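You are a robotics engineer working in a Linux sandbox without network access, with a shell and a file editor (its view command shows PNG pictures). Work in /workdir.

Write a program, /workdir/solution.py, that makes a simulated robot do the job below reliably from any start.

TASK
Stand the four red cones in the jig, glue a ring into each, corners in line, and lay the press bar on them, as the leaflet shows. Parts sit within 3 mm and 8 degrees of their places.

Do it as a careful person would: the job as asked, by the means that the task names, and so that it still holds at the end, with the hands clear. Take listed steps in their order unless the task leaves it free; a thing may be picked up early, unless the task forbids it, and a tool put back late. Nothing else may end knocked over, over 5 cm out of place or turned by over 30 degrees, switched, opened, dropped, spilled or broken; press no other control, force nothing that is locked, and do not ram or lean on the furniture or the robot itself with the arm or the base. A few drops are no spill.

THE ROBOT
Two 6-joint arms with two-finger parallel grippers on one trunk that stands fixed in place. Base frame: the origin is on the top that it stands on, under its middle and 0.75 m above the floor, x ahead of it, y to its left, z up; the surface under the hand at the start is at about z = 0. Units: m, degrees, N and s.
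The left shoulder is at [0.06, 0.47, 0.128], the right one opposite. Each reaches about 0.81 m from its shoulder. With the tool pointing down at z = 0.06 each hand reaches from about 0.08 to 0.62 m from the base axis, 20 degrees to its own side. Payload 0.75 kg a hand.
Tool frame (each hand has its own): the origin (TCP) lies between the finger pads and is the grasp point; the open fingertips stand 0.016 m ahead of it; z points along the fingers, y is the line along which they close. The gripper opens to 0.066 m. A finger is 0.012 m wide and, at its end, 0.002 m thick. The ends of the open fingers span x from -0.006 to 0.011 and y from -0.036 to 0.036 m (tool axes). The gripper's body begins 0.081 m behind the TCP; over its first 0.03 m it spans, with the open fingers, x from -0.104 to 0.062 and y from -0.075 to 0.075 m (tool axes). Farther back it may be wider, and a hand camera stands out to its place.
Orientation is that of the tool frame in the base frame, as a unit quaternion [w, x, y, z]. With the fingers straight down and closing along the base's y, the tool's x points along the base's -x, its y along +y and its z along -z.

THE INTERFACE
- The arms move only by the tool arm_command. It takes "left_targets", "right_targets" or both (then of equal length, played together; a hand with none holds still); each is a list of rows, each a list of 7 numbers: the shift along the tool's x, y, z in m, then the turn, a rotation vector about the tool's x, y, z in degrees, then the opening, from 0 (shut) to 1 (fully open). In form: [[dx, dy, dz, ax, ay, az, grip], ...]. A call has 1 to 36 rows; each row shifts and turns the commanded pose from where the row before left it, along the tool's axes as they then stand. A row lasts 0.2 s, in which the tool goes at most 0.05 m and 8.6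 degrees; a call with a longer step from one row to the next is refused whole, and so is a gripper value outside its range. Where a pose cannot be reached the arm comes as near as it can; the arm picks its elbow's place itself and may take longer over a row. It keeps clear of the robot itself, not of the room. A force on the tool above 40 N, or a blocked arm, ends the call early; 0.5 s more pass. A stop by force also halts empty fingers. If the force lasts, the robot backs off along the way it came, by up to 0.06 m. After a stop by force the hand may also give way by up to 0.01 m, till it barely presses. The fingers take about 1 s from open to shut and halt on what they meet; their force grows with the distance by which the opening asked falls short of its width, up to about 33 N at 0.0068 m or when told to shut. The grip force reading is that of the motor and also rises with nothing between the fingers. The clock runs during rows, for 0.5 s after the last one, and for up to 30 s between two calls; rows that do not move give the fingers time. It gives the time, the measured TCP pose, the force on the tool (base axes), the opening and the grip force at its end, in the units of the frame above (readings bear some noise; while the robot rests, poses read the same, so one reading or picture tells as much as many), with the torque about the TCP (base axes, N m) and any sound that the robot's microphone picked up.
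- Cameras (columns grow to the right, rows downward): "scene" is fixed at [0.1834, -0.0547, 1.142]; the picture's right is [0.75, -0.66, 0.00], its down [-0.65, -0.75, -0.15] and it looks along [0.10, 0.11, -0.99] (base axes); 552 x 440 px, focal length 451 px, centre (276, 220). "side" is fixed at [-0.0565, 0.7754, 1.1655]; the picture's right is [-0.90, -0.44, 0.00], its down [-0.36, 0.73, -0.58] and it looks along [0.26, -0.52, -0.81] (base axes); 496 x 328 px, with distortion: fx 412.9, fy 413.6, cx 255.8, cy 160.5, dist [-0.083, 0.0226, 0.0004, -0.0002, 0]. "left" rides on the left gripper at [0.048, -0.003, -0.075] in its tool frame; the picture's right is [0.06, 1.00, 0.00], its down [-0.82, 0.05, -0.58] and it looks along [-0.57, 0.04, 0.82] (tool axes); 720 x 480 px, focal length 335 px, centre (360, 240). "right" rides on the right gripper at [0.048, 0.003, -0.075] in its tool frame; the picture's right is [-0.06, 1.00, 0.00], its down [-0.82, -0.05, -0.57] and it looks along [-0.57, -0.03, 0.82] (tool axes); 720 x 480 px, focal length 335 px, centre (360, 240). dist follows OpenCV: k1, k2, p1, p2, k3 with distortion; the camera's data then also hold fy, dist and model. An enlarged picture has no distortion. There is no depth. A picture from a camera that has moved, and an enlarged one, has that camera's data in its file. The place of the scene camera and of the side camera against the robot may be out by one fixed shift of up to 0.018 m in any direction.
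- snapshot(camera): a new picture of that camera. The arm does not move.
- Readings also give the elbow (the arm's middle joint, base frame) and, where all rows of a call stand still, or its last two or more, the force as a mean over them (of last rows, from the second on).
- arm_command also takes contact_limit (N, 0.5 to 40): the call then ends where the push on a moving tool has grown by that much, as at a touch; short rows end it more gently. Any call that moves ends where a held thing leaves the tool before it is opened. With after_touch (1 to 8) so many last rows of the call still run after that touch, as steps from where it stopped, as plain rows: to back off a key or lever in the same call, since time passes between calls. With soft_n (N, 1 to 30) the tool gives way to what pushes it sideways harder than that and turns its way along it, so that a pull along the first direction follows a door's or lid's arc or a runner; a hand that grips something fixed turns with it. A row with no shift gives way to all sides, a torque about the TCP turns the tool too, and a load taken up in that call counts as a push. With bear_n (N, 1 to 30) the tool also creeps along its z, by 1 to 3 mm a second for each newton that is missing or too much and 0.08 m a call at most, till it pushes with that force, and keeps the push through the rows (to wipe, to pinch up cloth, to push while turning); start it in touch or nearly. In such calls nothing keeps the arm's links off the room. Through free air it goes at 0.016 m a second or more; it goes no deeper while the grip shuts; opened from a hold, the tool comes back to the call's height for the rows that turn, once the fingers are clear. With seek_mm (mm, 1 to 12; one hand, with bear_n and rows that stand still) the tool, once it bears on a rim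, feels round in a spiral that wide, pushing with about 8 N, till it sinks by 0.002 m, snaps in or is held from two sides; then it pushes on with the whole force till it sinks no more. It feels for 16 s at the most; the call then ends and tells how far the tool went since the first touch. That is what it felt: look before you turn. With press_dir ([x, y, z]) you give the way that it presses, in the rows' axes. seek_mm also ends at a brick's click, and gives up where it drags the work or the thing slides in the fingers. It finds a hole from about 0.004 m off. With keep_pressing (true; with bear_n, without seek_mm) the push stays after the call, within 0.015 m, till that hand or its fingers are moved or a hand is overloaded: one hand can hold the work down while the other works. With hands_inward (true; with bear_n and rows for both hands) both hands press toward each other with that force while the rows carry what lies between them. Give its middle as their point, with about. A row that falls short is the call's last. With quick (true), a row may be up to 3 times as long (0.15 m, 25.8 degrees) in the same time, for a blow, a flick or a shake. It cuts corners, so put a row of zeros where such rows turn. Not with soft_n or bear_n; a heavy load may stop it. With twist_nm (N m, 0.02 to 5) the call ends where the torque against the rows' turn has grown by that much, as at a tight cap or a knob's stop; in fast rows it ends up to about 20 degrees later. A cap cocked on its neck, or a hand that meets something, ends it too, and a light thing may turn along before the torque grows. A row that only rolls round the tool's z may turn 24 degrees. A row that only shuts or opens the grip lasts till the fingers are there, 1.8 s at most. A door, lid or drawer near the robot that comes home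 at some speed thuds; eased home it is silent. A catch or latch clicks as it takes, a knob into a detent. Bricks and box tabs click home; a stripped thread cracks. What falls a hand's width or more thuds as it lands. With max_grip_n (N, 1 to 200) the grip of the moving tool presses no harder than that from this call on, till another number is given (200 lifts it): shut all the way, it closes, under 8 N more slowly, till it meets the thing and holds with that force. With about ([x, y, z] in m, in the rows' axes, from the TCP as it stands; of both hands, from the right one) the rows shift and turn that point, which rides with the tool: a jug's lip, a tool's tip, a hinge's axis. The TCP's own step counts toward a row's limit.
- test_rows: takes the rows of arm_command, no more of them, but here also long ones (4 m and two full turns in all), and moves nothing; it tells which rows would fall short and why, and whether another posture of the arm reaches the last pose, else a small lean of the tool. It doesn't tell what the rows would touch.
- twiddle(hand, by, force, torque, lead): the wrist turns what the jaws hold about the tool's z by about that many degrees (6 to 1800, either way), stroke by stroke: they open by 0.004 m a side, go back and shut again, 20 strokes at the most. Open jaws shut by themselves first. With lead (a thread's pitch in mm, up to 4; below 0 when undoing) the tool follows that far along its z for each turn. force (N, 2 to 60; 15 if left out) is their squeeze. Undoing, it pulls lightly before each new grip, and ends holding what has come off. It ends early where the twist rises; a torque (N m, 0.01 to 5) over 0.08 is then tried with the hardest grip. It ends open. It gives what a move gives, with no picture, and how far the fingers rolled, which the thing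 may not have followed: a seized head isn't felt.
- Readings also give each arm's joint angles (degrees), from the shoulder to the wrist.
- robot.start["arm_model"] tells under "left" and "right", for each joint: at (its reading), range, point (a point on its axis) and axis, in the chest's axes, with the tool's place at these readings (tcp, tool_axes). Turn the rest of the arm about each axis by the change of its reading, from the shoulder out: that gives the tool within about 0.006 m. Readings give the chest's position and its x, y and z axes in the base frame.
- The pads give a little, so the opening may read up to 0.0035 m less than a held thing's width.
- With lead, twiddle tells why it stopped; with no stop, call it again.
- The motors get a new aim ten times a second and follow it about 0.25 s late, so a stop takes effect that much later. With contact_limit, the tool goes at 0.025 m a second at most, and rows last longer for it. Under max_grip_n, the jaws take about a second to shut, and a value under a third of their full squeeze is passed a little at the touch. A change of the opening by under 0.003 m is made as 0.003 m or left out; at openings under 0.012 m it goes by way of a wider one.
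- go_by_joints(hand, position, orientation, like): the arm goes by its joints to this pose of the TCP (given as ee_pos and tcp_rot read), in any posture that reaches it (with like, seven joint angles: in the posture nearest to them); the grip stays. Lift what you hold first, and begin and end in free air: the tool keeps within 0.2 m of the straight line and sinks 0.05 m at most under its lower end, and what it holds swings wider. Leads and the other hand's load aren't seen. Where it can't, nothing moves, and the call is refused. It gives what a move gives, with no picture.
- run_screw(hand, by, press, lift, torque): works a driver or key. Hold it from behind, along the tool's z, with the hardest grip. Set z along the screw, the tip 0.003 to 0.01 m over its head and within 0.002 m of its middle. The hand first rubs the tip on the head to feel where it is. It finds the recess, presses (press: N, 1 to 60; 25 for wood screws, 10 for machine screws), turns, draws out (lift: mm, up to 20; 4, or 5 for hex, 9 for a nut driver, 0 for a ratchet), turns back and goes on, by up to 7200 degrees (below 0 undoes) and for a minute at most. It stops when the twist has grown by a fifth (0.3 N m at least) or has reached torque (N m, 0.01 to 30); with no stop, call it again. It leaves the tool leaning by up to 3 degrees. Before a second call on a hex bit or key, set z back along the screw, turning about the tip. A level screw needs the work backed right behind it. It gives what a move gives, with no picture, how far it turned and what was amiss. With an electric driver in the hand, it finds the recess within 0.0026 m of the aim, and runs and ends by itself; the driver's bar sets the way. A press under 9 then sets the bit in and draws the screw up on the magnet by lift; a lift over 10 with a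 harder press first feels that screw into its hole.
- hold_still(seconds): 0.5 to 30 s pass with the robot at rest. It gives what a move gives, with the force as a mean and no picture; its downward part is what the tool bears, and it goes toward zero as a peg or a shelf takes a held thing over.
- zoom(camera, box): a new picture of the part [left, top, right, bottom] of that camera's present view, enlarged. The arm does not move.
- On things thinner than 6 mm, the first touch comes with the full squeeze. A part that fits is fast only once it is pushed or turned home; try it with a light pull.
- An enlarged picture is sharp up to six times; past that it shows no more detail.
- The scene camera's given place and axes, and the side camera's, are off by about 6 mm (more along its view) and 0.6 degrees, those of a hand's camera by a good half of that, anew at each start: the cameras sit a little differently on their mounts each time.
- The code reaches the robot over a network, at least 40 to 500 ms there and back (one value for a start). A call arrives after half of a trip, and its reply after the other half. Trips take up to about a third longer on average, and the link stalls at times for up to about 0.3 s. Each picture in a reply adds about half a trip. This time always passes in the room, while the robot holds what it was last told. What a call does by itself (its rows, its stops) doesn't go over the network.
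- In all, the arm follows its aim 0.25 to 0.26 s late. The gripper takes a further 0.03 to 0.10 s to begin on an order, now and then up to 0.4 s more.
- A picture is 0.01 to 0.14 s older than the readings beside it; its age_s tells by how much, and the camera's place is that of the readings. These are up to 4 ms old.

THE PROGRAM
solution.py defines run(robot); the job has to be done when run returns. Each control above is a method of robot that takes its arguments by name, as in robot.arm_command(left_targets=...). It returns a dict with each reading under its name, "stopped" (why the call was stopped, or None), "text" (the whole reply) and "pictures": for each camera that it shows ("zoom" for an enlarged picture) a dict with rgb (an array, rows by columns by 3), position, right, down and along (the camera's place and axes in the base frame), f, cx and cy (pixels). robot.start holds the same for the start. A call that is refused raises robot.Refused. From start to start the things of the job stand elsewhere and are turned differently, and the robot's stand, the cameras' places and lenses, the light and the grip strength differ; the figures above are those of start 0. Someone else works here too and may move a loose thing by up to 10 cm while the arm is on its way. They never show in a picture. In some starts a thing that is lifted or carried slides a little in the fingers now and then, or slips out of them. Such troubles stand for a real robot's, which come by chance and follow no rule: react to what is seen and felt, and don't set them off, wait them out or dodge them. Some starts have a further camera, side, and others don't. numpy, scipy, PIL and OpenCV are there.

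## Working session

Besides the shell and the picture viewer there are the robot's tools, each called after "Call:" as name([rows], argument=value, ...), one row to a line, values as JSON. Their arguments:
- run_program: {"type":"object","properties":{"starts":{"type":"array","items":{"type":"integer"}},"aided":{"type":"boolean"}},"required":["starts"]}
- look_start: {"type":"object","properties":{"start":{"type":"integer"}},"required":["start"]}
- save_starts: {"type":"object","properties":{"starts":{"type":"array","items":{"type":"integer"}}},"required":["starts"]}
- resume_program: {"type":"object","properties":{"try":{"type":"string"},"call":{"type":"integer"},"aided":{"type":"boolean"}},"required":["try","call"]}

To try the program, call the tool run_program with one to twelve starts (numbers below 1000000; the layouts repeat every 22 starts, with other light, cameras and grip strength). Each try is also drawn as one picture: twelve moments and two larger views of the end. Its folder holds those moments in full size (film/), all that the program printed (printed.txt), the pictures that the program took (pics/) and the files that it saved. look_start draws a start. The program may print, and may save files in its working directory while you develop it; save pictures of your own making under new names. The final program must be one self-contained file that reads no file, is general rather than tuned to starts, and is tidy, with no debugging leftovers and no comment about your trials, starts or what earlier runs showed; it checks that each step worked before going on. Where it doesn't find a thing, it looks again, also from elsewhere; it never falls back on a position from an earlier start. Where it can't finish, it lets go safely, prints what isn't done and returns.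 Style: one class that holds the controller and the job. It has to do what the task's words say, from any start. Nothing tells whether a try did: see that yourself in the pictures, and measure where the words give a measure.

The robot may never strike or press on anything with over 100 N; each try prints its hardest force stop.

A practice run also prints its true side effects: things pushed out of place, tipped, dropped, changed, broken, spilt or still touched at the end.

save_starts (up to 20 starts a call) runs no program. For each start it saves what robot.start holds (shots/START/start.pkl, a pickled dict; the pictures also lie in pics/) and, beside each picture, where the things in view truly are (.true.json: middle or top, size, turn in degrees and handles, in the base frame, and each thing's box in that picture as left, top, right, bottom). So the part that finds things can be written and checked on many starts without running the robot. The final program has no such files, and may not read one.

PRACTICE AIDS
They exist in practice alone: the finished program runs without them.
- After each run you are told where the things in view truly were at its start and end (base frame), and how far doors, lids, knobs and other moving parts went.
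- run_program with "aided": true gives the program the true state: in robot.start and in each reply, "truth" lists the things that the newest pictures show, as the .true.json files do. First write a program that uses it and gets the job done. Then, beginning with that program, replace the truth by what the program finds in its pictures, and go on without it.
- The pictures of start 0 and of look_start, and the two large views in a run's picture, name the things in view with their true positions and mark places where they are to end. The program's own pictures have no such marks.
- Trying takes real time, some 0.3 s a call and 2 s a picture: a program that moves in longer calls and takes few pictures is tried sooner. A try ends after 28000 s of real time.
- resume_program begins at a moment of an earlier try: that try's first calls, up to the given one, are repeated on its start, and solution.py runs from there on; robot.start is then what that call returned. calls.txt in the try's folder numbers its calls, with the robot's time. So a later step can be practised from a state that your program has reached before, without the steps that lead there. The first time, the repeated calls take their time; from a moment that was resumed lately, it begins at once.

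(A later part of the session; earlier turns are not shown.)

```bash
cd /workdir && for s in 106 111 112; do echo == $s; ./lg 083_start$s 220 | grep -E "SEAT|TROUBLE|STOP|AGE|AT " | tail -30; done; python3 dev/landstat3.py 83 83; python3 dev/landstat.py 83
```

```text
== 106
[237 516s] AT bottle [13.68 -25.14 -4.99] rot [0.97 -155.01 0.34] miss 1.1 F [-0.9, -4.0, 1.0]
[241 526s] AT bottle [155.22 -138.57 -5.7] rot [0.59 -0.01 -101.6] miss 3.9 F [-0.6, 1.2, 6.8]
[254 551s] AT ring 4 [-181.87 -44.32 -70.12] rot [-0.67 0.47 -14.7] miss 2.0 F [-0.3, 0.5, -3.2]
[255 551s] AGE s1 35.3 needed 6
[258 560s] AT ring 4 [0.94 1.15 21.84] rot [0.15 0.23 -120.41] miss 2.6 F [0.8, 0.2, 1.7]
[260 564s] AT ring 4 [0.35 -0.3 5.36] rot [0.08 -0.11 -120.26] miss 0.7 F [0.7, -0.2, 1.3]
[260 564s] AGE s1 48.2 needed 0
[263 567s] SEAT ring 4 [1.1 0.7 -0. 0.3 0.6 1.7] True
[272 617s] AT bottle [157.12 -135.41 23.88] rot [-0.28 -0.54 -101.62] miss 1.9 F [-0.4, -0.6, -3.8]
[277 629s] AT bottle [13.43 23.26 9.27] rot [-1. -155.3 0.65] miss 1.3 F [-0.5, -0.5, 1.9]
[280 634s] AT bottle [13.81 24.27 -3.1] rot [-0.33 -155.07 -0.41] miss 2.0 F [0.1, 0.3, 2.2]
[281 638s] AT bottle [-13.95 -23.53 -5.1] rot [0.42 -154.57 -0.79] miss 1.8 F [-3.5, 2.4, -1.6]
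[285 648s] AT bottle [155.31 -139.53 -2.] rot [0.57 0.72 -102.06] miss 7.5 F [-2.1, 3.4, 13.8]
[286 649s] AT bottle [154.47 -139.32 -2.47] rot [1.3 0.46 -101.89] miss 7.5 F [-3.3, 4.9, 22.1]
[295 669s] AT ring 2 [-170.45 -95.84 -67.69] rot [0.17 0.5 -13.] miss 2.2 F [0.0, -0.2, -3.9]
[296 669s] AGE s0 31.0 needed 6
[299 676s] AT ring 2 [0.51 1.17 21.36] rot [0.42 0.14 -60.04] miss 2.0 F [-0.1, 1.2, 1.0]
[301 680s] AT ring 2 [1.62 -0.04 9.8] rot [0.02 -0.32 -60.13] miss 1.8 F [0.3, 0.0, 1.7]
[301 680s] AGE s0 42.0 needed 0
[304 683s] SEAT ring 2 [0.7 -0.7 -0.2 0.8 0.2 1.4] True
[316 701s] AT bar [129.16 5.06 -98.03] rot [-1.51 1.12 -2.31] miss 13.4 F [1.1, 0.4, -9.1]
[322 710s] AT bar [0.03 1.85 41.29] rot [-0.01 0.14 -0.03] miss 3.4 F [-0.1, -0.3, -2.1]
[323 711s] AT bar [0.07 0.43 36.12] rot [-0.26 0.07 -0.13] miss 2.6 F [3.1, 6.3, -3.3]
[324 712s] AT bar [-0.39 -1.2 37.29] rot [-0.18 -0.19 -0.01] miss 2.0 F [3.2, 7.6, -3.6]
[325 713s] AT bar [-1.35 -0.08 37.87] rot [0.06 0.22 0.05] miss 1.5 F [-2.4, -3.8, -8.0]
[329 717s] AT bar [0.71 2.06 35.11] rot [0.53 -0.3 0.2] miss 4.4 F [0.0, 0.8, -3.2]
[330 718s] AT bar [0.02 0.23 31.57] rot [0.03 -0.1 -0.19] miss 0.3 F [-0.9, -0.3, -2.2]
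[334 722s] AT bar [0.51 -0.02 16.6] rot [0.06 0.05 -0.08] miss 1.3 F [-0.2, 0.7, -1.9]
[338 727s] AT bar [0.98 0.85 4.72] rot [0.2 0.09 -0.19] miss 4.1 F [0.1, -1.1, 5.7]
[341 730s] SEAT bar [2.3 -0.1 -0. 0.3 1.4 0.5] True
== 111
[222 513s] AT bottle [14.13 -24.34 -4.91] rot [-0.81 -155.23 0.36] miss 1.1 F [-1.9, -4.9, 1.3]
[226 524s] AT bottle [108.52 -118.16 -7.64] rot [0.04 -0.01 -97.47] miss 2.2 F [1.0, -1.2, 4.3]
[235 542s] AT ring 1 [-136.63 4.54 -71.01] rot [-0.3 0.14 24.03] miss 1.5 F [0.1, 0.1, -3.4]
[236 542s] AGE s1 28.2 needed 6
[239 550s] AT ring 1 [0.4 1.28 21.04] rot [0.47 0.01 -60.31] miss 1.9 F [-0.3, 2.1, 2.2]
[241 553s] AT ring 1 [0.54 0.83 12.28] rot [0.07 0.21 -59.99] miss 1.3 F [0.7, 1.5, 2.1]
[241 553s] AGE s1 39.2 needed 0
[244 556s] SEAT ring 1 [-0. 0. 0.3 0.7 -0.3 1.1] True
[254 606s] AT bottle [106.32 -116.68 20.8] rot [-0.44 -0.05 -96.98] miss 3.1 F [-1.3, 0.0, -3.5]
[259 619s] AT bottle [13.62 22.77 9.65] rot [-1.83 -155.41 0.87] miss 1.6 F [-2.0, -3.6, 0.3]
[262 624s] AT bottle [13.99 22.61 -4.15] rot [-2.09 -155.07 0.19] miss 1.1 F [-0.2, 1.6, 1.0]
[263 629s] AT bottle [-14.62 -24.77 -3.32] rot [-1.79 -154.84 -0.25] miss 2.4 F [-0.9, 4.3, -1.3]
[267 640s] AT bottle [110.44 -117.9 -6.95] rot [-0.11 -0.21 -96.9] miss 2.7 F [0.8, 0.1, 4.0]
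[276 657s] AT ring 3 [-70.87 -171.65 -70.45] rot [-0.19 -0.13 29.68] miss 1.9 F [-0.8, -0.9, -4.4]
[277 657s] AGE s0 27.8 needed 6
[280 664s] AT ring 3 [0.67 1.86 20.97] rot [-0.03 0. 120.19] miss 2.3 F [0.5, 0.9, 3.3]
[282 667s] AT ring 3 [0.32 0.4 10.16] rot [0.02 -0.17 120.19] miss 1.0 F [0.9, 1.3, 2.3]
[282 667s] AGE s0 38.6 needed 0
[285 671s] SEAT ring 3 [-0.1 0. 1.2 -1.3 0.4 1.] True
[297 692s] AT bar [124.41 9.99 -102.14] rot [-1.85 1.18 -4.89] miss 17.5 F [1.3, -0.2, -8.4]
[303 701s] AT bar [0.24 -0.9 40.75] rot [0.54 -0.2 -0.28] miss 3.1 F [0.4, 0.9, -3.1]
[304 702s] AT bar [-1.53 -2.04 36.55] rot [-0.44 0.08 0.07] miss 3.4 F [-3.9, -6.1, -6.8]
[305 703s] AT bar [0.45 -0.08 37.45] rot [-0.53 0.33 0.05] miss 1.7 F [-4.4, -6.3, -8.0]
[309 707s] AT bar [1.34 3.72 30.26] rot [0.3 0.13 0.13] miss 4.1 F [5.8, 7.0, -2.0]
[310 708s] AT bar [-0.32 -0.7 31.5] rot [-0.02 0.15 -0.28] miss 1.0 F [5.6, 7.7, -3.2]
[311 709s] AT bar [-0.06 -1.42 31.44] rot [-0.17 -0.02 -0.29] miss 1.6 F [-1.8, -3.4, -7.3]
[312 710s] AT bar [-0.69 0.19 31.82] rot [0.07 -0.11 0.03] miss 0.9 F [-0.7, -1.1, -5.6]
[316 715s] AT bar [0.35 1.51 21.18] rot [0.4 -0.38 0.37] miss 6.3 F [0.0, -0.5, -2.2]
[320 719s] AT bar [0.78 1.72 3.12] rot [0.5 -0.12 -0.03] miss 3.0 F [1.7, 1.3, 6.8]
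[323 723s] SEAT bar [0.5 -0.9 -0.1 -0. 0.8 2.8] True
== 112
[264 544s] AT bottle [15.07 23.66 -2.39] rot [-0.85 -155.43 0.19] miss 3.0 F [0.4, -0.5, 2.2]
[265 545s] AT bottle [14.28 23.08 -3.12] rot [-0.94 -155.27 0.06] miss 1.8 F [0.2, 5.7, -0.8]
[266 551s] AT bottle [12.82 -22.55 -5.65] rot [-0.11 -154.84 0.06] miss 2.9 F [-2.5, -4.8, 1.7]
[270 560s] AT bottle [155.71 -155.96 -6.82] rot [-0.32 -0.01 -108.58] miss 3.0 F [0.1, -1.0, 4.7]
[280 577s] AT ring 3 [-143.54 -116.04 -70.97] rot [-0.19 0.2 -8.29] miss 2.3 F [0.0, -0.9, -4.7]
[281 577s] AGE s1 26.6 needed 6
[284 584s] AT ring 3 [-0.2 2.5 21.79] rot [0.27 0.27 -59.77] miss 3.2 F [0.8, 0.9, 1.8]
[286 588s] AT ring 3 [0.45 0.57 8.74] rot [0.07 -0.14 -59.99] miss 0.8 F [-0.3, 0.7, 2.4]
[286 588s] AGE s1 36.8 needed 0
[289 591s] SEAT ring 3 [0.1 0.1 -0.1 0.7 -0.5 0.8] True
[300 639s] AT bottle [155.43 -155.34 21.35] rot [-0.43 0.37 -108.72] miss 2.1 F [-1.5, -0.3, -3.7]
[305 652s] AT bottle [11.93 23.29 6.27] rot [-0.82 -155.21 0.35] miss 3.0 F [-1.3, -3.6, 1.5]
[306 653s] AT bottle [13.85 22.8 9.31] rot [-0.66 -155.04 0.24] miss 1.0 F [-0.2, 0.4, -4.5]
[309 656s] AT bottle [14.65 24.34 -2.33] rot [-0.47 -155.19 -0.3] miss 2.9 F [1.2, 0.7, 2.6]
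[310 657s] AT bottle [14.27 23.2 -3.86] rot [-0.4 -155.12 -0.17] miss 1.2 F [0.6, 0.7, 2.5]
[311 662s] AT bottle [-15.04 -24.08 -4.26] rot [-0.18 -154.97 0.26] miss 1.8 F [-0.9, 4.9, -2.5]
[315 671s] AT bottle [154.38 -154.78 -6.7] rot [0.12 0.07 -108.13] miss 2.5 F [0.9, 0.1, 4.8]
[324 686s] AT ring 1 [-78.2 -240.65 -68.88] rot [0.38 -0.17 -27.9] miss 1.6 F [-0.8, 0.2, -3.1]
[325 686s] AGE s0 24.2 needed 6
[328 693s] AT ring 1 [1.66 1.81 21.74] rot [0.23 -0.16 60.19] miss 3.2 F [0.5, 1.6, 2.0]
[330 696s] AT ring 1 [1.66 -0.2 10.72] rot [0.16 -0.31 60.03] miss 2.0 F [1.2, 0.7, 2.6]
[330 696s] AGE s0 33.9 needed 0
[333 699s] SEAT ring 1 [-0.2 0.8 -0.8 -1.7 -0.6 0.9] True
[348 720s] AT bar [118.1 2.73 -98.47] rot [-1.52 1.39 0.73] miss 14.5 F [0.7, 0.4, -8.6]
[354 727s] AT bar [0.38 0.13 41.63] rot [0.25 -0.23 0.18] miss 3.4 F [0.3, 1.6, -1.7]
[355 728s] AT bar [0.69 0.74 39.03] rot [0.26 -0.22 0.08] miss 1.1 F [0.6, 1.1, -1.1]
[359 731s] AT bar [0.81 -0.06 31.64] rot [0.08 -0.23 -0.09] miss 0.9 F [-1.2, -1.1, -2.4]
[363 735s] AT bar [-1.22 0.07 16.55] rot [0.08 0.25 -0.07] miss 1.6 F [-0.2, 1.2, -2.5]
[367 738s] AT bar [0.28 0.74 4.43] rot [-0.11 0.02 -0.27] miss 3.7 F [0.3, 1.3, 3.5]
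[370 742s] SEAT bar [0.5 1. -0. 0.7 1.7 2.2] True
48 bite h clear err w tries age
[[ 2.5  5.4  0.7 -4.6 65.4  1.  31.5]
 [ 3.   5.5  0.7 -4.5 65.4  1.  32. ]
 [ 6.5  8.5  1.  -2.2 65.5  1.  33.4]
 [ 7.8  9.5  2.  -1.1 65.9  1.  37. ]
 [ 8.5 11.4  2.9 -0.2 66.   2.  43.5]
 [ 9.7 12.3  4.4  1.4 66.   2.  48.3]
 [10.  13.2  4.5  1.5 66.   2.  49.1]]
083_start108 [ 7.8  8.5  0.7 -2.3 66.   2.  33.9]
083_start114 [ 6.2  6.9  0.7 -3.1 65.5  1.  44. ]
083_start110 [ 7.8  8.6  0.8 -2.2 66.   2.  33.7]
083_start113 [ 7.4  8.4  1.  -2.  66.   1.  43.5]
083_start106 [ 8.1  9.1  1.  -2.  66.   1.  36.8]
083_start104 [ 8.   9.   1.1 -1.9 65.9  1.  34.6]
083_start112 [ 7.8  8.9  1.2 -1.8 65.9  1.  34. ]
083_start105 [ 7.7  8.9  1.2 -1.8 66.   2.  35.8]
083_start107 [ 7.9  9.2  1.3 -1.7 65.9  1.  43.3]
083_start105 [10.  11.3  1.3 -1.7 66.   2.  37. ]
083_start104 [ 7.7  9.1  1.4 -1.6 65.9  1.  36.8]
083_start106 [ 8.3  9.8  1.5 -1.5 65.4  1.  42. ]

083_start106 [ 8.3  9.8  1.5 -1.5 65.4  1.  42. ]
083_start110 [ 8.9 11.7  2.8 -0.2 65.4  1.  34. ]
083_start109 [ 8.5 10.1  1.6 -1.4 65.5  1.  33.3]
083_start109 [ 6.7  9.5  2.8 -0.5 65.5  2.  34.9]
083_start114 [ 6.2  6.9  0.7 -3.1 65.5  1.  44. ]
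083_start114 [ 7.2  9.1  1.9 -1.1 65.5  1.  42.3]
083_start114 [ 7.6  9.2  1.6 -1.4 65.5  1.  39.9]
083_start112 [ 6.8  8.7  2.  -1.3 65.5  1.  36.8]
48 cols slant width off0 h tilt0 | tilt yaw off z
[[ 0.   56.9   0.03  5.36  0.04  0.    0.    0.1   0.7 ]
 [ 0.   57.    0.31  8.46  0.08  0.2   0.1   0.36  0.8 ]
 [15.   57.1   0.8   9.52  0.23  0.79  0.25  0.65  1.05]
 [30.   57.2   1.64 11.35  0.44  1.7   1.2   1.35  1.5 ]
 [42.   57.26  1.76 12.2   0.52  4.13  1.6   1.84  1.8 ]
 [42.   57.3   2.03 13.17  0.61  5.46  3.1   2.06  3.3 ]]
[[ 0.31  0.01  0.21  0.19  0.21]
 [ 0.01  0.01  0.07  0.25 -0.06]
 [-0.17 -0.12  0.04 -0.02  0.15]
 [-0.08 -0.02 -0.06 -0.41  0.18]]
083_start111 [30.   57.1   0.66  9.44  0.13  5.13  1.    1.87  1.4 ]
083_start112 [30.   57.2   1.72 13.17  0.61  5.46  0.3   0.92  1.1 ]
083_start106 [ 0.   57.1   1.17  5.52  0.45  1.41  0.4   2.06  3.3 ]
083_start115 [15.   57.1   0.85  9.63  0.06  2.68  1.4   0.67  0.8 ]
083_start107 [42.   56.9   0.92  9.41  0.18  2.09  0.7   0.73  1.  ]
083_start110 [ 0.   57.1   1.   11.7   0.36  1.25  1.6   1.43  0.7 ]
083_start112 [15.   57.2   1.67 10.72  0.35  0.82  0.8   1.8   0.9 ]
083_start105 [42.   57.1   0.66 11.33  0.3   1.49  0.1   0.92  0.7 ]
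083_start105 [15.   57.1   2.03  8.92  0.54  1.64  1.6   0.73  1.1 ]
083_start114 [15.   57.1   0.68  9.21  0.3   1.08  0.1   1.17  1.  ]
083_start110 [15.   57.1   0.81 11.41  0.05  1.84  3.1   0.36  0.9 ]
083_start109 [15.   57.    0.36  8.55  0.3   1.3   0.8   0.76  1.  ]
083_start113 [ 0.   57.    0.52  9.64  0.04  0.7   0.4   1.35  1.  ]
083_start109 [28.   57.    0.41  9.46  0.25  0.78  0.5   1.24  1.  ]
083_start106 [ 0.   57.1   0.46  5.36  0.14  1.3   0.    0.67  1.7 ]
083_start105 [30.   57.1   1.21  9.86  0.09  1.32  0.2   0.51  1.3 ]
0 9 13 [0.83 0.38 0.69 1.32] [1.39 0.88 0.84 1.66]
9 10 19 [1.14 0.38 0.74 1.1 ] [2.21 0.76 1.26 1.42]
10 11 10 [0.67 0.51 0.84 1.25] [1.02 1.2  1.4  1.53]
11 12 3 [1.53 1.6  0.9  0.77] [1.77 2.8  1.33 0.86]
12 14 3 [2.09 0.27 0.63 1.17] [4.53 0.3  0.89 1.26]
slant 0.0 10 9.3 [0.69 0.33 1.01 1.28]
slant 20.0 25 9.6 [0.89 0.58 0.65 1.12]
slant 30.0 10 9.6 [1.67 0.42 0.74 1.25]
slant 40.0 3 10.3 [1.45 0.33 0.74 1.  ]
```

View /workdir/runs/083_start106/film.png

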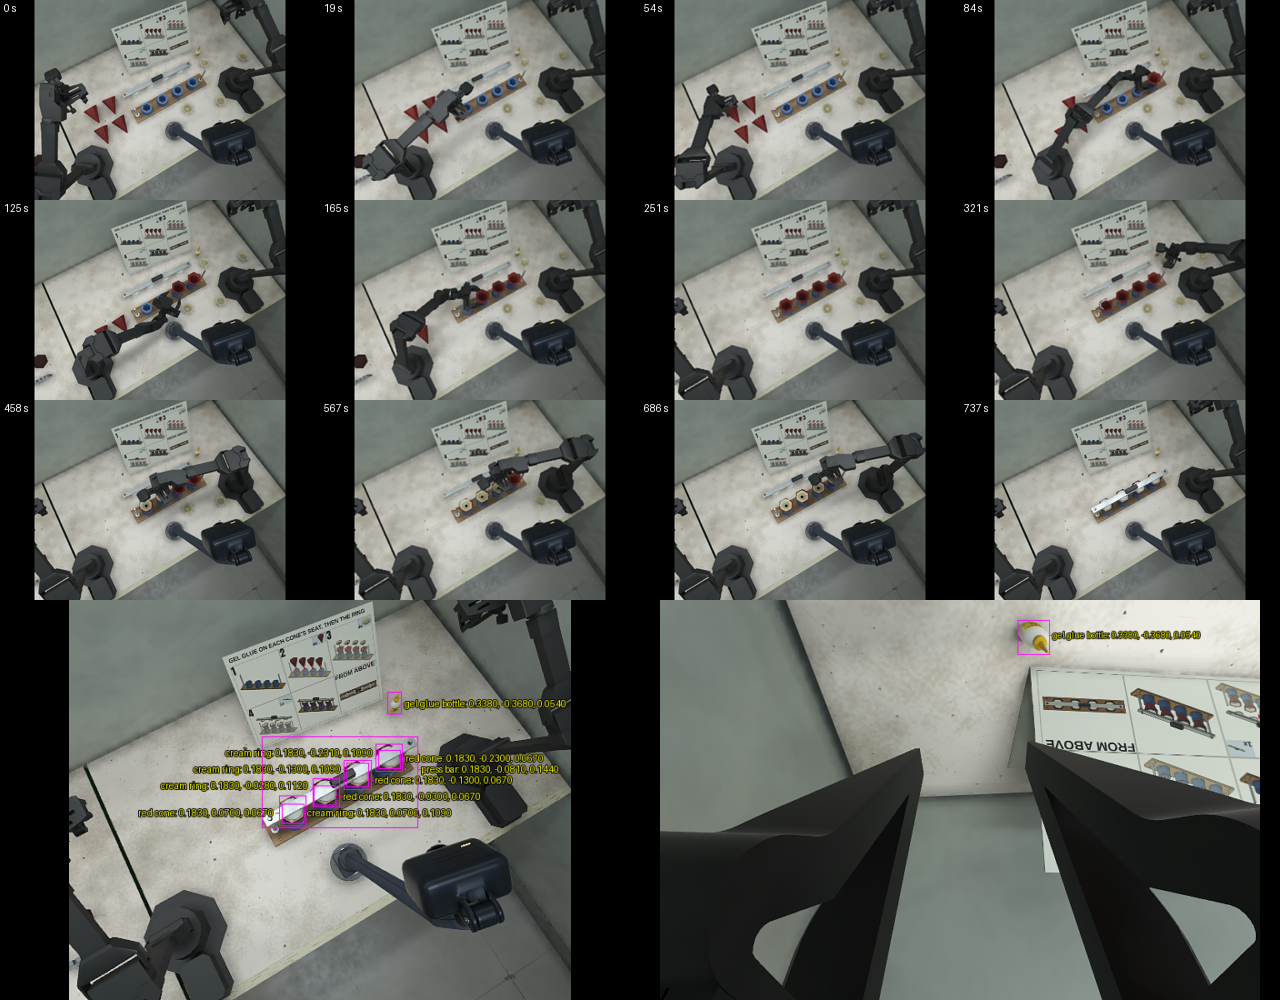

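```bash
cd /workdir && cat src/c_models.py && cat dev/landstat.py && cat dev/landstat3.py
```

```text
# ---------------------------------------------------------------- solid models (given in mm)

def circle(radius, z, count=24, y=0.0, phase=0.0, depth=None):
    angles = np.radians(phase + np.arange(count) * 360 / count)
    return np.c_[radius * np.cos(angles), y + (depth or radius) * np.sin(angles), np.full(count, z)]


def hexagon(radius, z, y=0.0):
    """Corners on the y axis, flats facing x."""
    return circle(radius, z, 6, y, 30)


def block(xs, ys, zs):
    return np.array([[x, y, z] for x in xs for y in ys for z in zs], float)


def solid(colour, *points, marks=(), drawn=None, creases=True, hollow=False):
    """Convex hull of the points with its edges; marks are closed lines on its upper or lower face.

    drawn picks, by their two ends, the edges that are modelled well enough to be fitted.
    Without creases, only the outline and the marks are. A hollow solid is open at the top.
    """
    points = np.vstack(points)
    hull = ConvexHull(points)
    normals = hull.equations[:, :3]
    ends, sides = [], []
    for face, corners in enumerate(hull.simplices):
        for k, other in enumerate(hull.neighbors[face]):
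            edge = points[np.delete(corners, k)]
            if other > face and normals[face] @ normals[other] < 0.99999:
                if drawn is None or drawn(edge):
                    ends.append(edge)
                    sides.append((normals[face], normals[other]))
    creased = [creases and a @ b < 0.8 for a, b in sides]
    for line in marks:
        ends += list(np.stack([line, np.roll(line, -1, 0)], 1))
        sides += [(Z, Z) if line[0, 2] > points[:, 2].min() else (-Z, -Z)] * len(line)
        creased += [True] * len(line)
    return Record(colour=colour, ends=np.reshape(ends, (-1, 2, 3)) / 1000,
                  sides=np.reshape(sides, (-1, 2, 3)), creased=np.array(creased, bool),
                  planes=np.unique(hull.equations.round(6), axis=0) / [1, 1, 1, 1000],
                  corners=points / 1000, hollow=hollow)


SOCKET_Y = np.array([-0.15, -0.05, 0.05, 0.15])
PIN_Y, PIN_TOP = 0.212, 0.155
JIG = [solid("brown", block((-42, 42), (-235, 235), (0, 12)), drawn=lambda e: e[:, 2].min() > 1)]
JIG += [solid("blue", circle(33.6, 12, y=y), circle(29.1, 64.5, y=y),
              marks=[hexagon(21.6, 64.5, y)], drawn=lambda e: e[:, 2].max() > 13)
        for y in SOCKET_Y * 1000]
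JIG += [solid("any", circle(5, 22, 16, y), circle(5, 153, 16, y), circle(4, 155, 16, y),
              drawn=lambda e: e[:, 2].max() > 23) for y in (-212, 212)]
JIG += [solid("any", circle(11, 12, y=y), circle(11, 22, y=y), drawn=lambda e: e[:, 2].max() > 13)
        for y in (-212, 212)]

# The cone's origin is the middle of its mouth, its tip on -z.
CONE = [solid("red", hexagon(41, 0), hexagon(2.3, -99), hollow=True)]

RING = [solid("cream", circle(15, 0), *(circle(radius, z, 6, phase=phase) for z in (14.5, 16)
                                        for radius, phase in ((29.8, 10), (32.6, 30), (29.8, 50))),
              marks=[circle(13.6, 5.2, 16), circle(8, 3.5, 10), circle(8, 0, 10)],
              drawn=lambda e: e[:, 2].min() > 14, creases=False)]

BAR = [solid("steel", block((-13.8, 13.8), (-228, 228), (12, 24)),
             marks=[circle(6.4, 24, 16, y) for y in (-212, 212)]),
       solid("slate", *(block((x - 11, 11 - x), (y - 34.8, 34.8 - y), (24, 48 - z))
                        for x, y, z in {*itertools.permutations((0, 3.3, 3.3)),
                                        *itertools.permutations((1, 1, 3.3))}), creases=False)]
BAR += [solid("any", circle(27, 0, y=y), circle(27, 2, y=y), circle(10, 10, y=y),
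              drawn=lambda e: False) for y in SOCKET_Y * 1000]

# The bottle is oval; its label covers a third of a band round its body, on the side of -y.
LABELLED = abs(np.arange(24) - 18) <= 4
BAND = np.array([circle(17.4, z, depth=11.9) for z in np.linspace(11, 39, 6)])
BOTTLE = [solid("any", circle(17, 0, depth=11.5), circle(17, 50, depth=11.5), circle(6.8, 63),
                drawn=lambda e: e[:, 2].max() < 1 or np.ptp(e[:, 2]) > 1),
          solid("yellow", BAND[0, LABELLED], BAND[-1, LABELLED]),
          solid("yellow", circle(7.4, 63, 16), circle(7.4, 72, 16), circle(3.4, 75.4, 16)),
          solid("yellow", circle(3.4, 75.4, 12), circle(0.7, 108, 12))]
NOZZLE = pose((0, 0, 0.108))
HOLES = np.array([[0, -PIN_Y, 0.012], [0, PIN_Y, 0.012]])
CLOSE_UPS = {"bottle": [NOZZLE[:3, 3]], "bar": HOLES}

# What stands round the work: the robot's own pole and bases, and, from the jig, the bench's walls.
FLOOR = [solid("any", block((-300, 1000), (-1200, 1200), (-100, 0)))]
POLE = [solid("any", circle(24, 0, 12), circle(24, 1100, 12))]
FOOT = [solid("any", circle(55, 0, 12), circle(55, 40, 12))]
PLATE, BASE = ([solid("any", circle(radius, 0, 8, phase=22.5), circle(radius, top, 8, phase=22.5))]
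               for radius, top in ((116, 8), (65, 165)))
# An arm refuses to bring its hand, by its own readings, into this room round its base.
NO_ENTRY = [solid("any", circle(radius, 0), circle(radius, top))
            for radius, top in ((122, 73), (65, 205))]
WALLS = [solid("any", block((-700, 600), (-800, -625), (-100, 1000))),
         solid("any", block((430, 600), (-800, 1200), (-100, 1000)))]
LEAFLET = [solid("any", block((225, 430), (-310, 310), [0]), block((345, 430), (-310, 310), [250]))]


def edge_balls(parts):
    """Small balls along a model's outline, to stand for it while it is carried."""
    points = []
    for part in parts:
        for corner, other in itertools.combinations(part.corners[::1 + len(part.corners) // 14], 2):
            points += list(np.linspace(corner, other, 2 + int(norm(other - corner) / 0.02)))
    points = np.array(points)
    outermost = np.argsort(-norm(points - points.mean(0), axis=1))
    _, first = np.unique((points[outermost] / 0.02).round(), axis=0, return_index=True)
    return np.c_[points[outermost][first], np.full(len(first), 0.001)]


def tumbles(rolls, patches):
    """Poses of a thing whose axis may point anywhere, from its coloured patches on that axis."""
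    return [spin(yaw * Z) @ spin(tilt * Y) @ spin(roll * Z) @ pose(-patch * Z)
            for tilt, roll, patch in itertools.product(range(0, 181, 30), rolls, patches)
            for yaw in np.linspace(0, 360, round(2 + 11 * np.sin(np.radians(tilt))))[:-1]]


def kind(parts, count, patch, headings, rest=np.eye(4), tumbled=(), usual=0.75, least=30,
         rough=0.004, vague=(0,) * 6, steady=6):
    """A sort of thing, which shows as a patch of a colour, a radius and a height.

    rest: its usual pose from the spot on the bench under that patch, tried at the headings.
    tumbled: the poses to try after a fall.
    usual: the share of its edges that a good fit finds.
    least: the number of points on its edges that a view must show.
    rough: the share by which its distance, judged by its size, may be out.
    vague: a twist of it that the scene camera can't tell.
    steady: the tilt, as it is seen, up to which it is taken to be at rest.
    """
    balls = edge_balls(parts)
    return Record(parts=parts, count=count, colour=patch[0], radius=patch[1], height=patch[2],
                  headings=sorted(headings, key=abs), rest=rest, tumbled=tumbled, usual=usual,
                  least=least, rough=rough, vague=vague, steady=steady, balls=balls,
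                  span=1.2 * norm(carry(rest, balls[:, :3]), axis=1).max())


KINDS = {
    "jig": kind(JIG, 1, ("blue", 0.03, 0.05), [0], pose(0.05 * Y), usual=0.7),
    "cone": kind(CONE, 4, ("red", 0.03, 0.03), range(-180, 180, 24),
                 pose((0.027, 0, 0.0336), turn(71.3 * Y)), tumbles((0, 30), [-0.03])),
    "bar": kind(BAR, 1, ("slate", 0.014, 0.045), range(-90, 90, 10), usual=0.7,
                tumbled=[spin(yaw * Z) @ pose(-0.04 * Z) for yaw in range(-90, 90, 10)],
                vague=(0, 15, 0, -6.3, 0, 0)),
    "ring": kind(RING, 4, ("cream", 0.028, 0.015), (0, 20, 40), tumbled=tumbles((0, 30), [0.01]),
                 least=20, rough=0.015),
    "bottle": kind(BOTTLE, 1, ("yellow", 0.009, 0.055), range(-180, 180, 30), usual=0.65,
                   tumbled=tumbles(range(0, 360, 90), (0.025, 0.075)), least=10, rough=0.06,
                   steady=18),
}


def label_of(name):
    return name.split()[0]


def kind_of(name):
    return KINDS[label_of(name)]


def names_of(label):
    count = KINDS[label].count
    return [label] if count == 1 else [f"{label} {k + 1}" for k in range(count)]


def mirrored(width, colour, points, **options):
    """A pair of finger solids at an opening, in the tool frame."""
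    points = np.array(points, float) + [0, width * 500, 0]
    return [solid(colour, points * [1, side, 1], **options) for side in (-1, 1)]


def fingertips(width):
    """The outline of the fingers' ends."""
    points = [[8.9, 0, 16], [-1.1, 0, 16], [8.9, 1.5, 16], [-1.1, 1.5, 16],
              [-10.6, 0, -45], [-10.6, 20, -45], [18.6, 0, -30], [18.6, 20, -30]]
    return mirrored(width, "dark", points, drawn=lambda e: e[:, 2].max() > 0, creases=False)


def finger_shadow(width):
    """A little more than the fingers cover in their camera's picture."""
    return mirrored(width, "dark", np.vstack([block((-2.3, 10), (-1, 2.5), [17]),
                                              block((-13, 21), (-1, 21), [-30]),
                                              block((-17, 29), (-1, 21), [-62])]))


import glob, re, sys, numpy as np
rows = []
def nums(s): return [float(x) for x in re.findall(r'-?\d+\.?\d*(?:e-?\d+)?', s)]
for f in sorted(glob.glob('runs/0*_start*/log.txt')):
    if int(f[5:8]) < int(sys.argv[1]): continue
    at = g = None
    for l in open(f):
        if ' grasp ' in l and ' ring ' in l: g = nums(l.split('slant')[1])[0]
        if ' AT ring' in l:
            b = re.findall(r'\[([^\]]*)\]', l); at = nums(b[1]), nums(b[2]); 
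        if 'grip' in l and 'max_grip_n\': 12' in l: w = nums(l.split('}')[1])[0]
        if 'AGE' in l and 'needed 0' in l: armed = True
        if ' SEAT ring' in l and at and globals().get('armed'):
            s = nums(re.findall(r'\[([^\]]*)\]', l)[1]); armed = False
            rows.append((f[5:-8], g, w * 1e3, at[0], at[1], s))
d = np.array([[r[1], r[2], np.hypot(*r[3][:2]), r[3][2], np.hypot(*r[4][:2]), np.hypot(*r[5][:2]), abs(r[5][2]), np.hypot(*r[5][3:5]), r[5][5]] for r in rows])
print(len(d), 'cols slant width off0 h tilt0 | tilt yaw off z')
np.set_printoptions(precision=2, suppress=True, linewidth=200)
print(np.percentile(d, [0, 10, 50, 90, 97, 100], axis=0))
print(np.corrcoef(d.T)[5:, :5])
for k in np.argsort(-d[:, 5] - d[:, 7])[:16]: print(rows[k][0], d[k])
for lo, hi in ((0, 9), (9, 10), (10, 11), (11, 12), (12, 14), (14, 30)):
    m = (d[:, 3] >= lo) & (d[:, 3] < hi)
    if m.any(): print(lo, hi, m.sum(), d[m, 5:].mean(0), np.percentile(d[m, 5:], 90, axis=0))
for s in sorted(set(d[:, 0].round(-1))):
    m = d[:, 0].round(-1) == s; print('slant', s, m.sum(), d[m, 3].mean().round(1), d[m, 5:].mean(0))
import glob, re, sys, numpy as np
exec(''.join(open(f'src/{n}.py').read() for n in ('a_head', 'b_geom', 'c_models', 'd_vision', 'e_arm', 'f_core')))
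rows = []
def nums(s): return [float(x) for x in re.findall(r'-?\d+\.?\d*(?:e-?\d+)?', s)]
for f in sorted(glob.glob('runs/0*_start*/log.txt')):
    if not int(sys.argv[1]) <= int(f[5:8]) <= int(sys.argv[2]): continue
    at = loc = None; armed = False; n = 0
    for l in open(f):
        if ' AT ring' in l:
            b = re.findall(r'\[([^\]]*)\]', l); at = nums(b[1]), nums(b[2]); n += 1
        if ' fit ' in l and ' ring ' in l and 'local [' in l and not armed:
            v = nums(l.split('local')[1].split(']')[0])
            if v[5] < 60: loc = v; n = 0
        if 'AGE' in l and 'needed 0' in l: armed = True; age = float(l.split()[4])
        if 'grip' in l and armed:
            armed = False; w = nums(l.split('}')[1])[0]
            bite = 16 - 1e3 * lowest_point(fingertips(.057), inv(from_twist(np.array(loc))))
            rows.append((f[5:-8], bite, at[0][2], at[0][2] - bite, at[0][2] - max(bite, 7) - 3, w * 1e3, n, age))
d = np.array([r[1:] for r in rows]); np.set_printoptions(precision=1, suppress=True, linewidth=200)
print(len(d), 'bite h clear err w tries age'); print(np.percentile(d, [0, 2, 10, 50, 90, 98, 100], axis=0))
for k in np.argsort(d[:, 2])[:12]: print(rows[k][0], d[k])
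print()
for k in np.argsort(d[:, 4])[:8]: print(rows[k][0], d[k])
```

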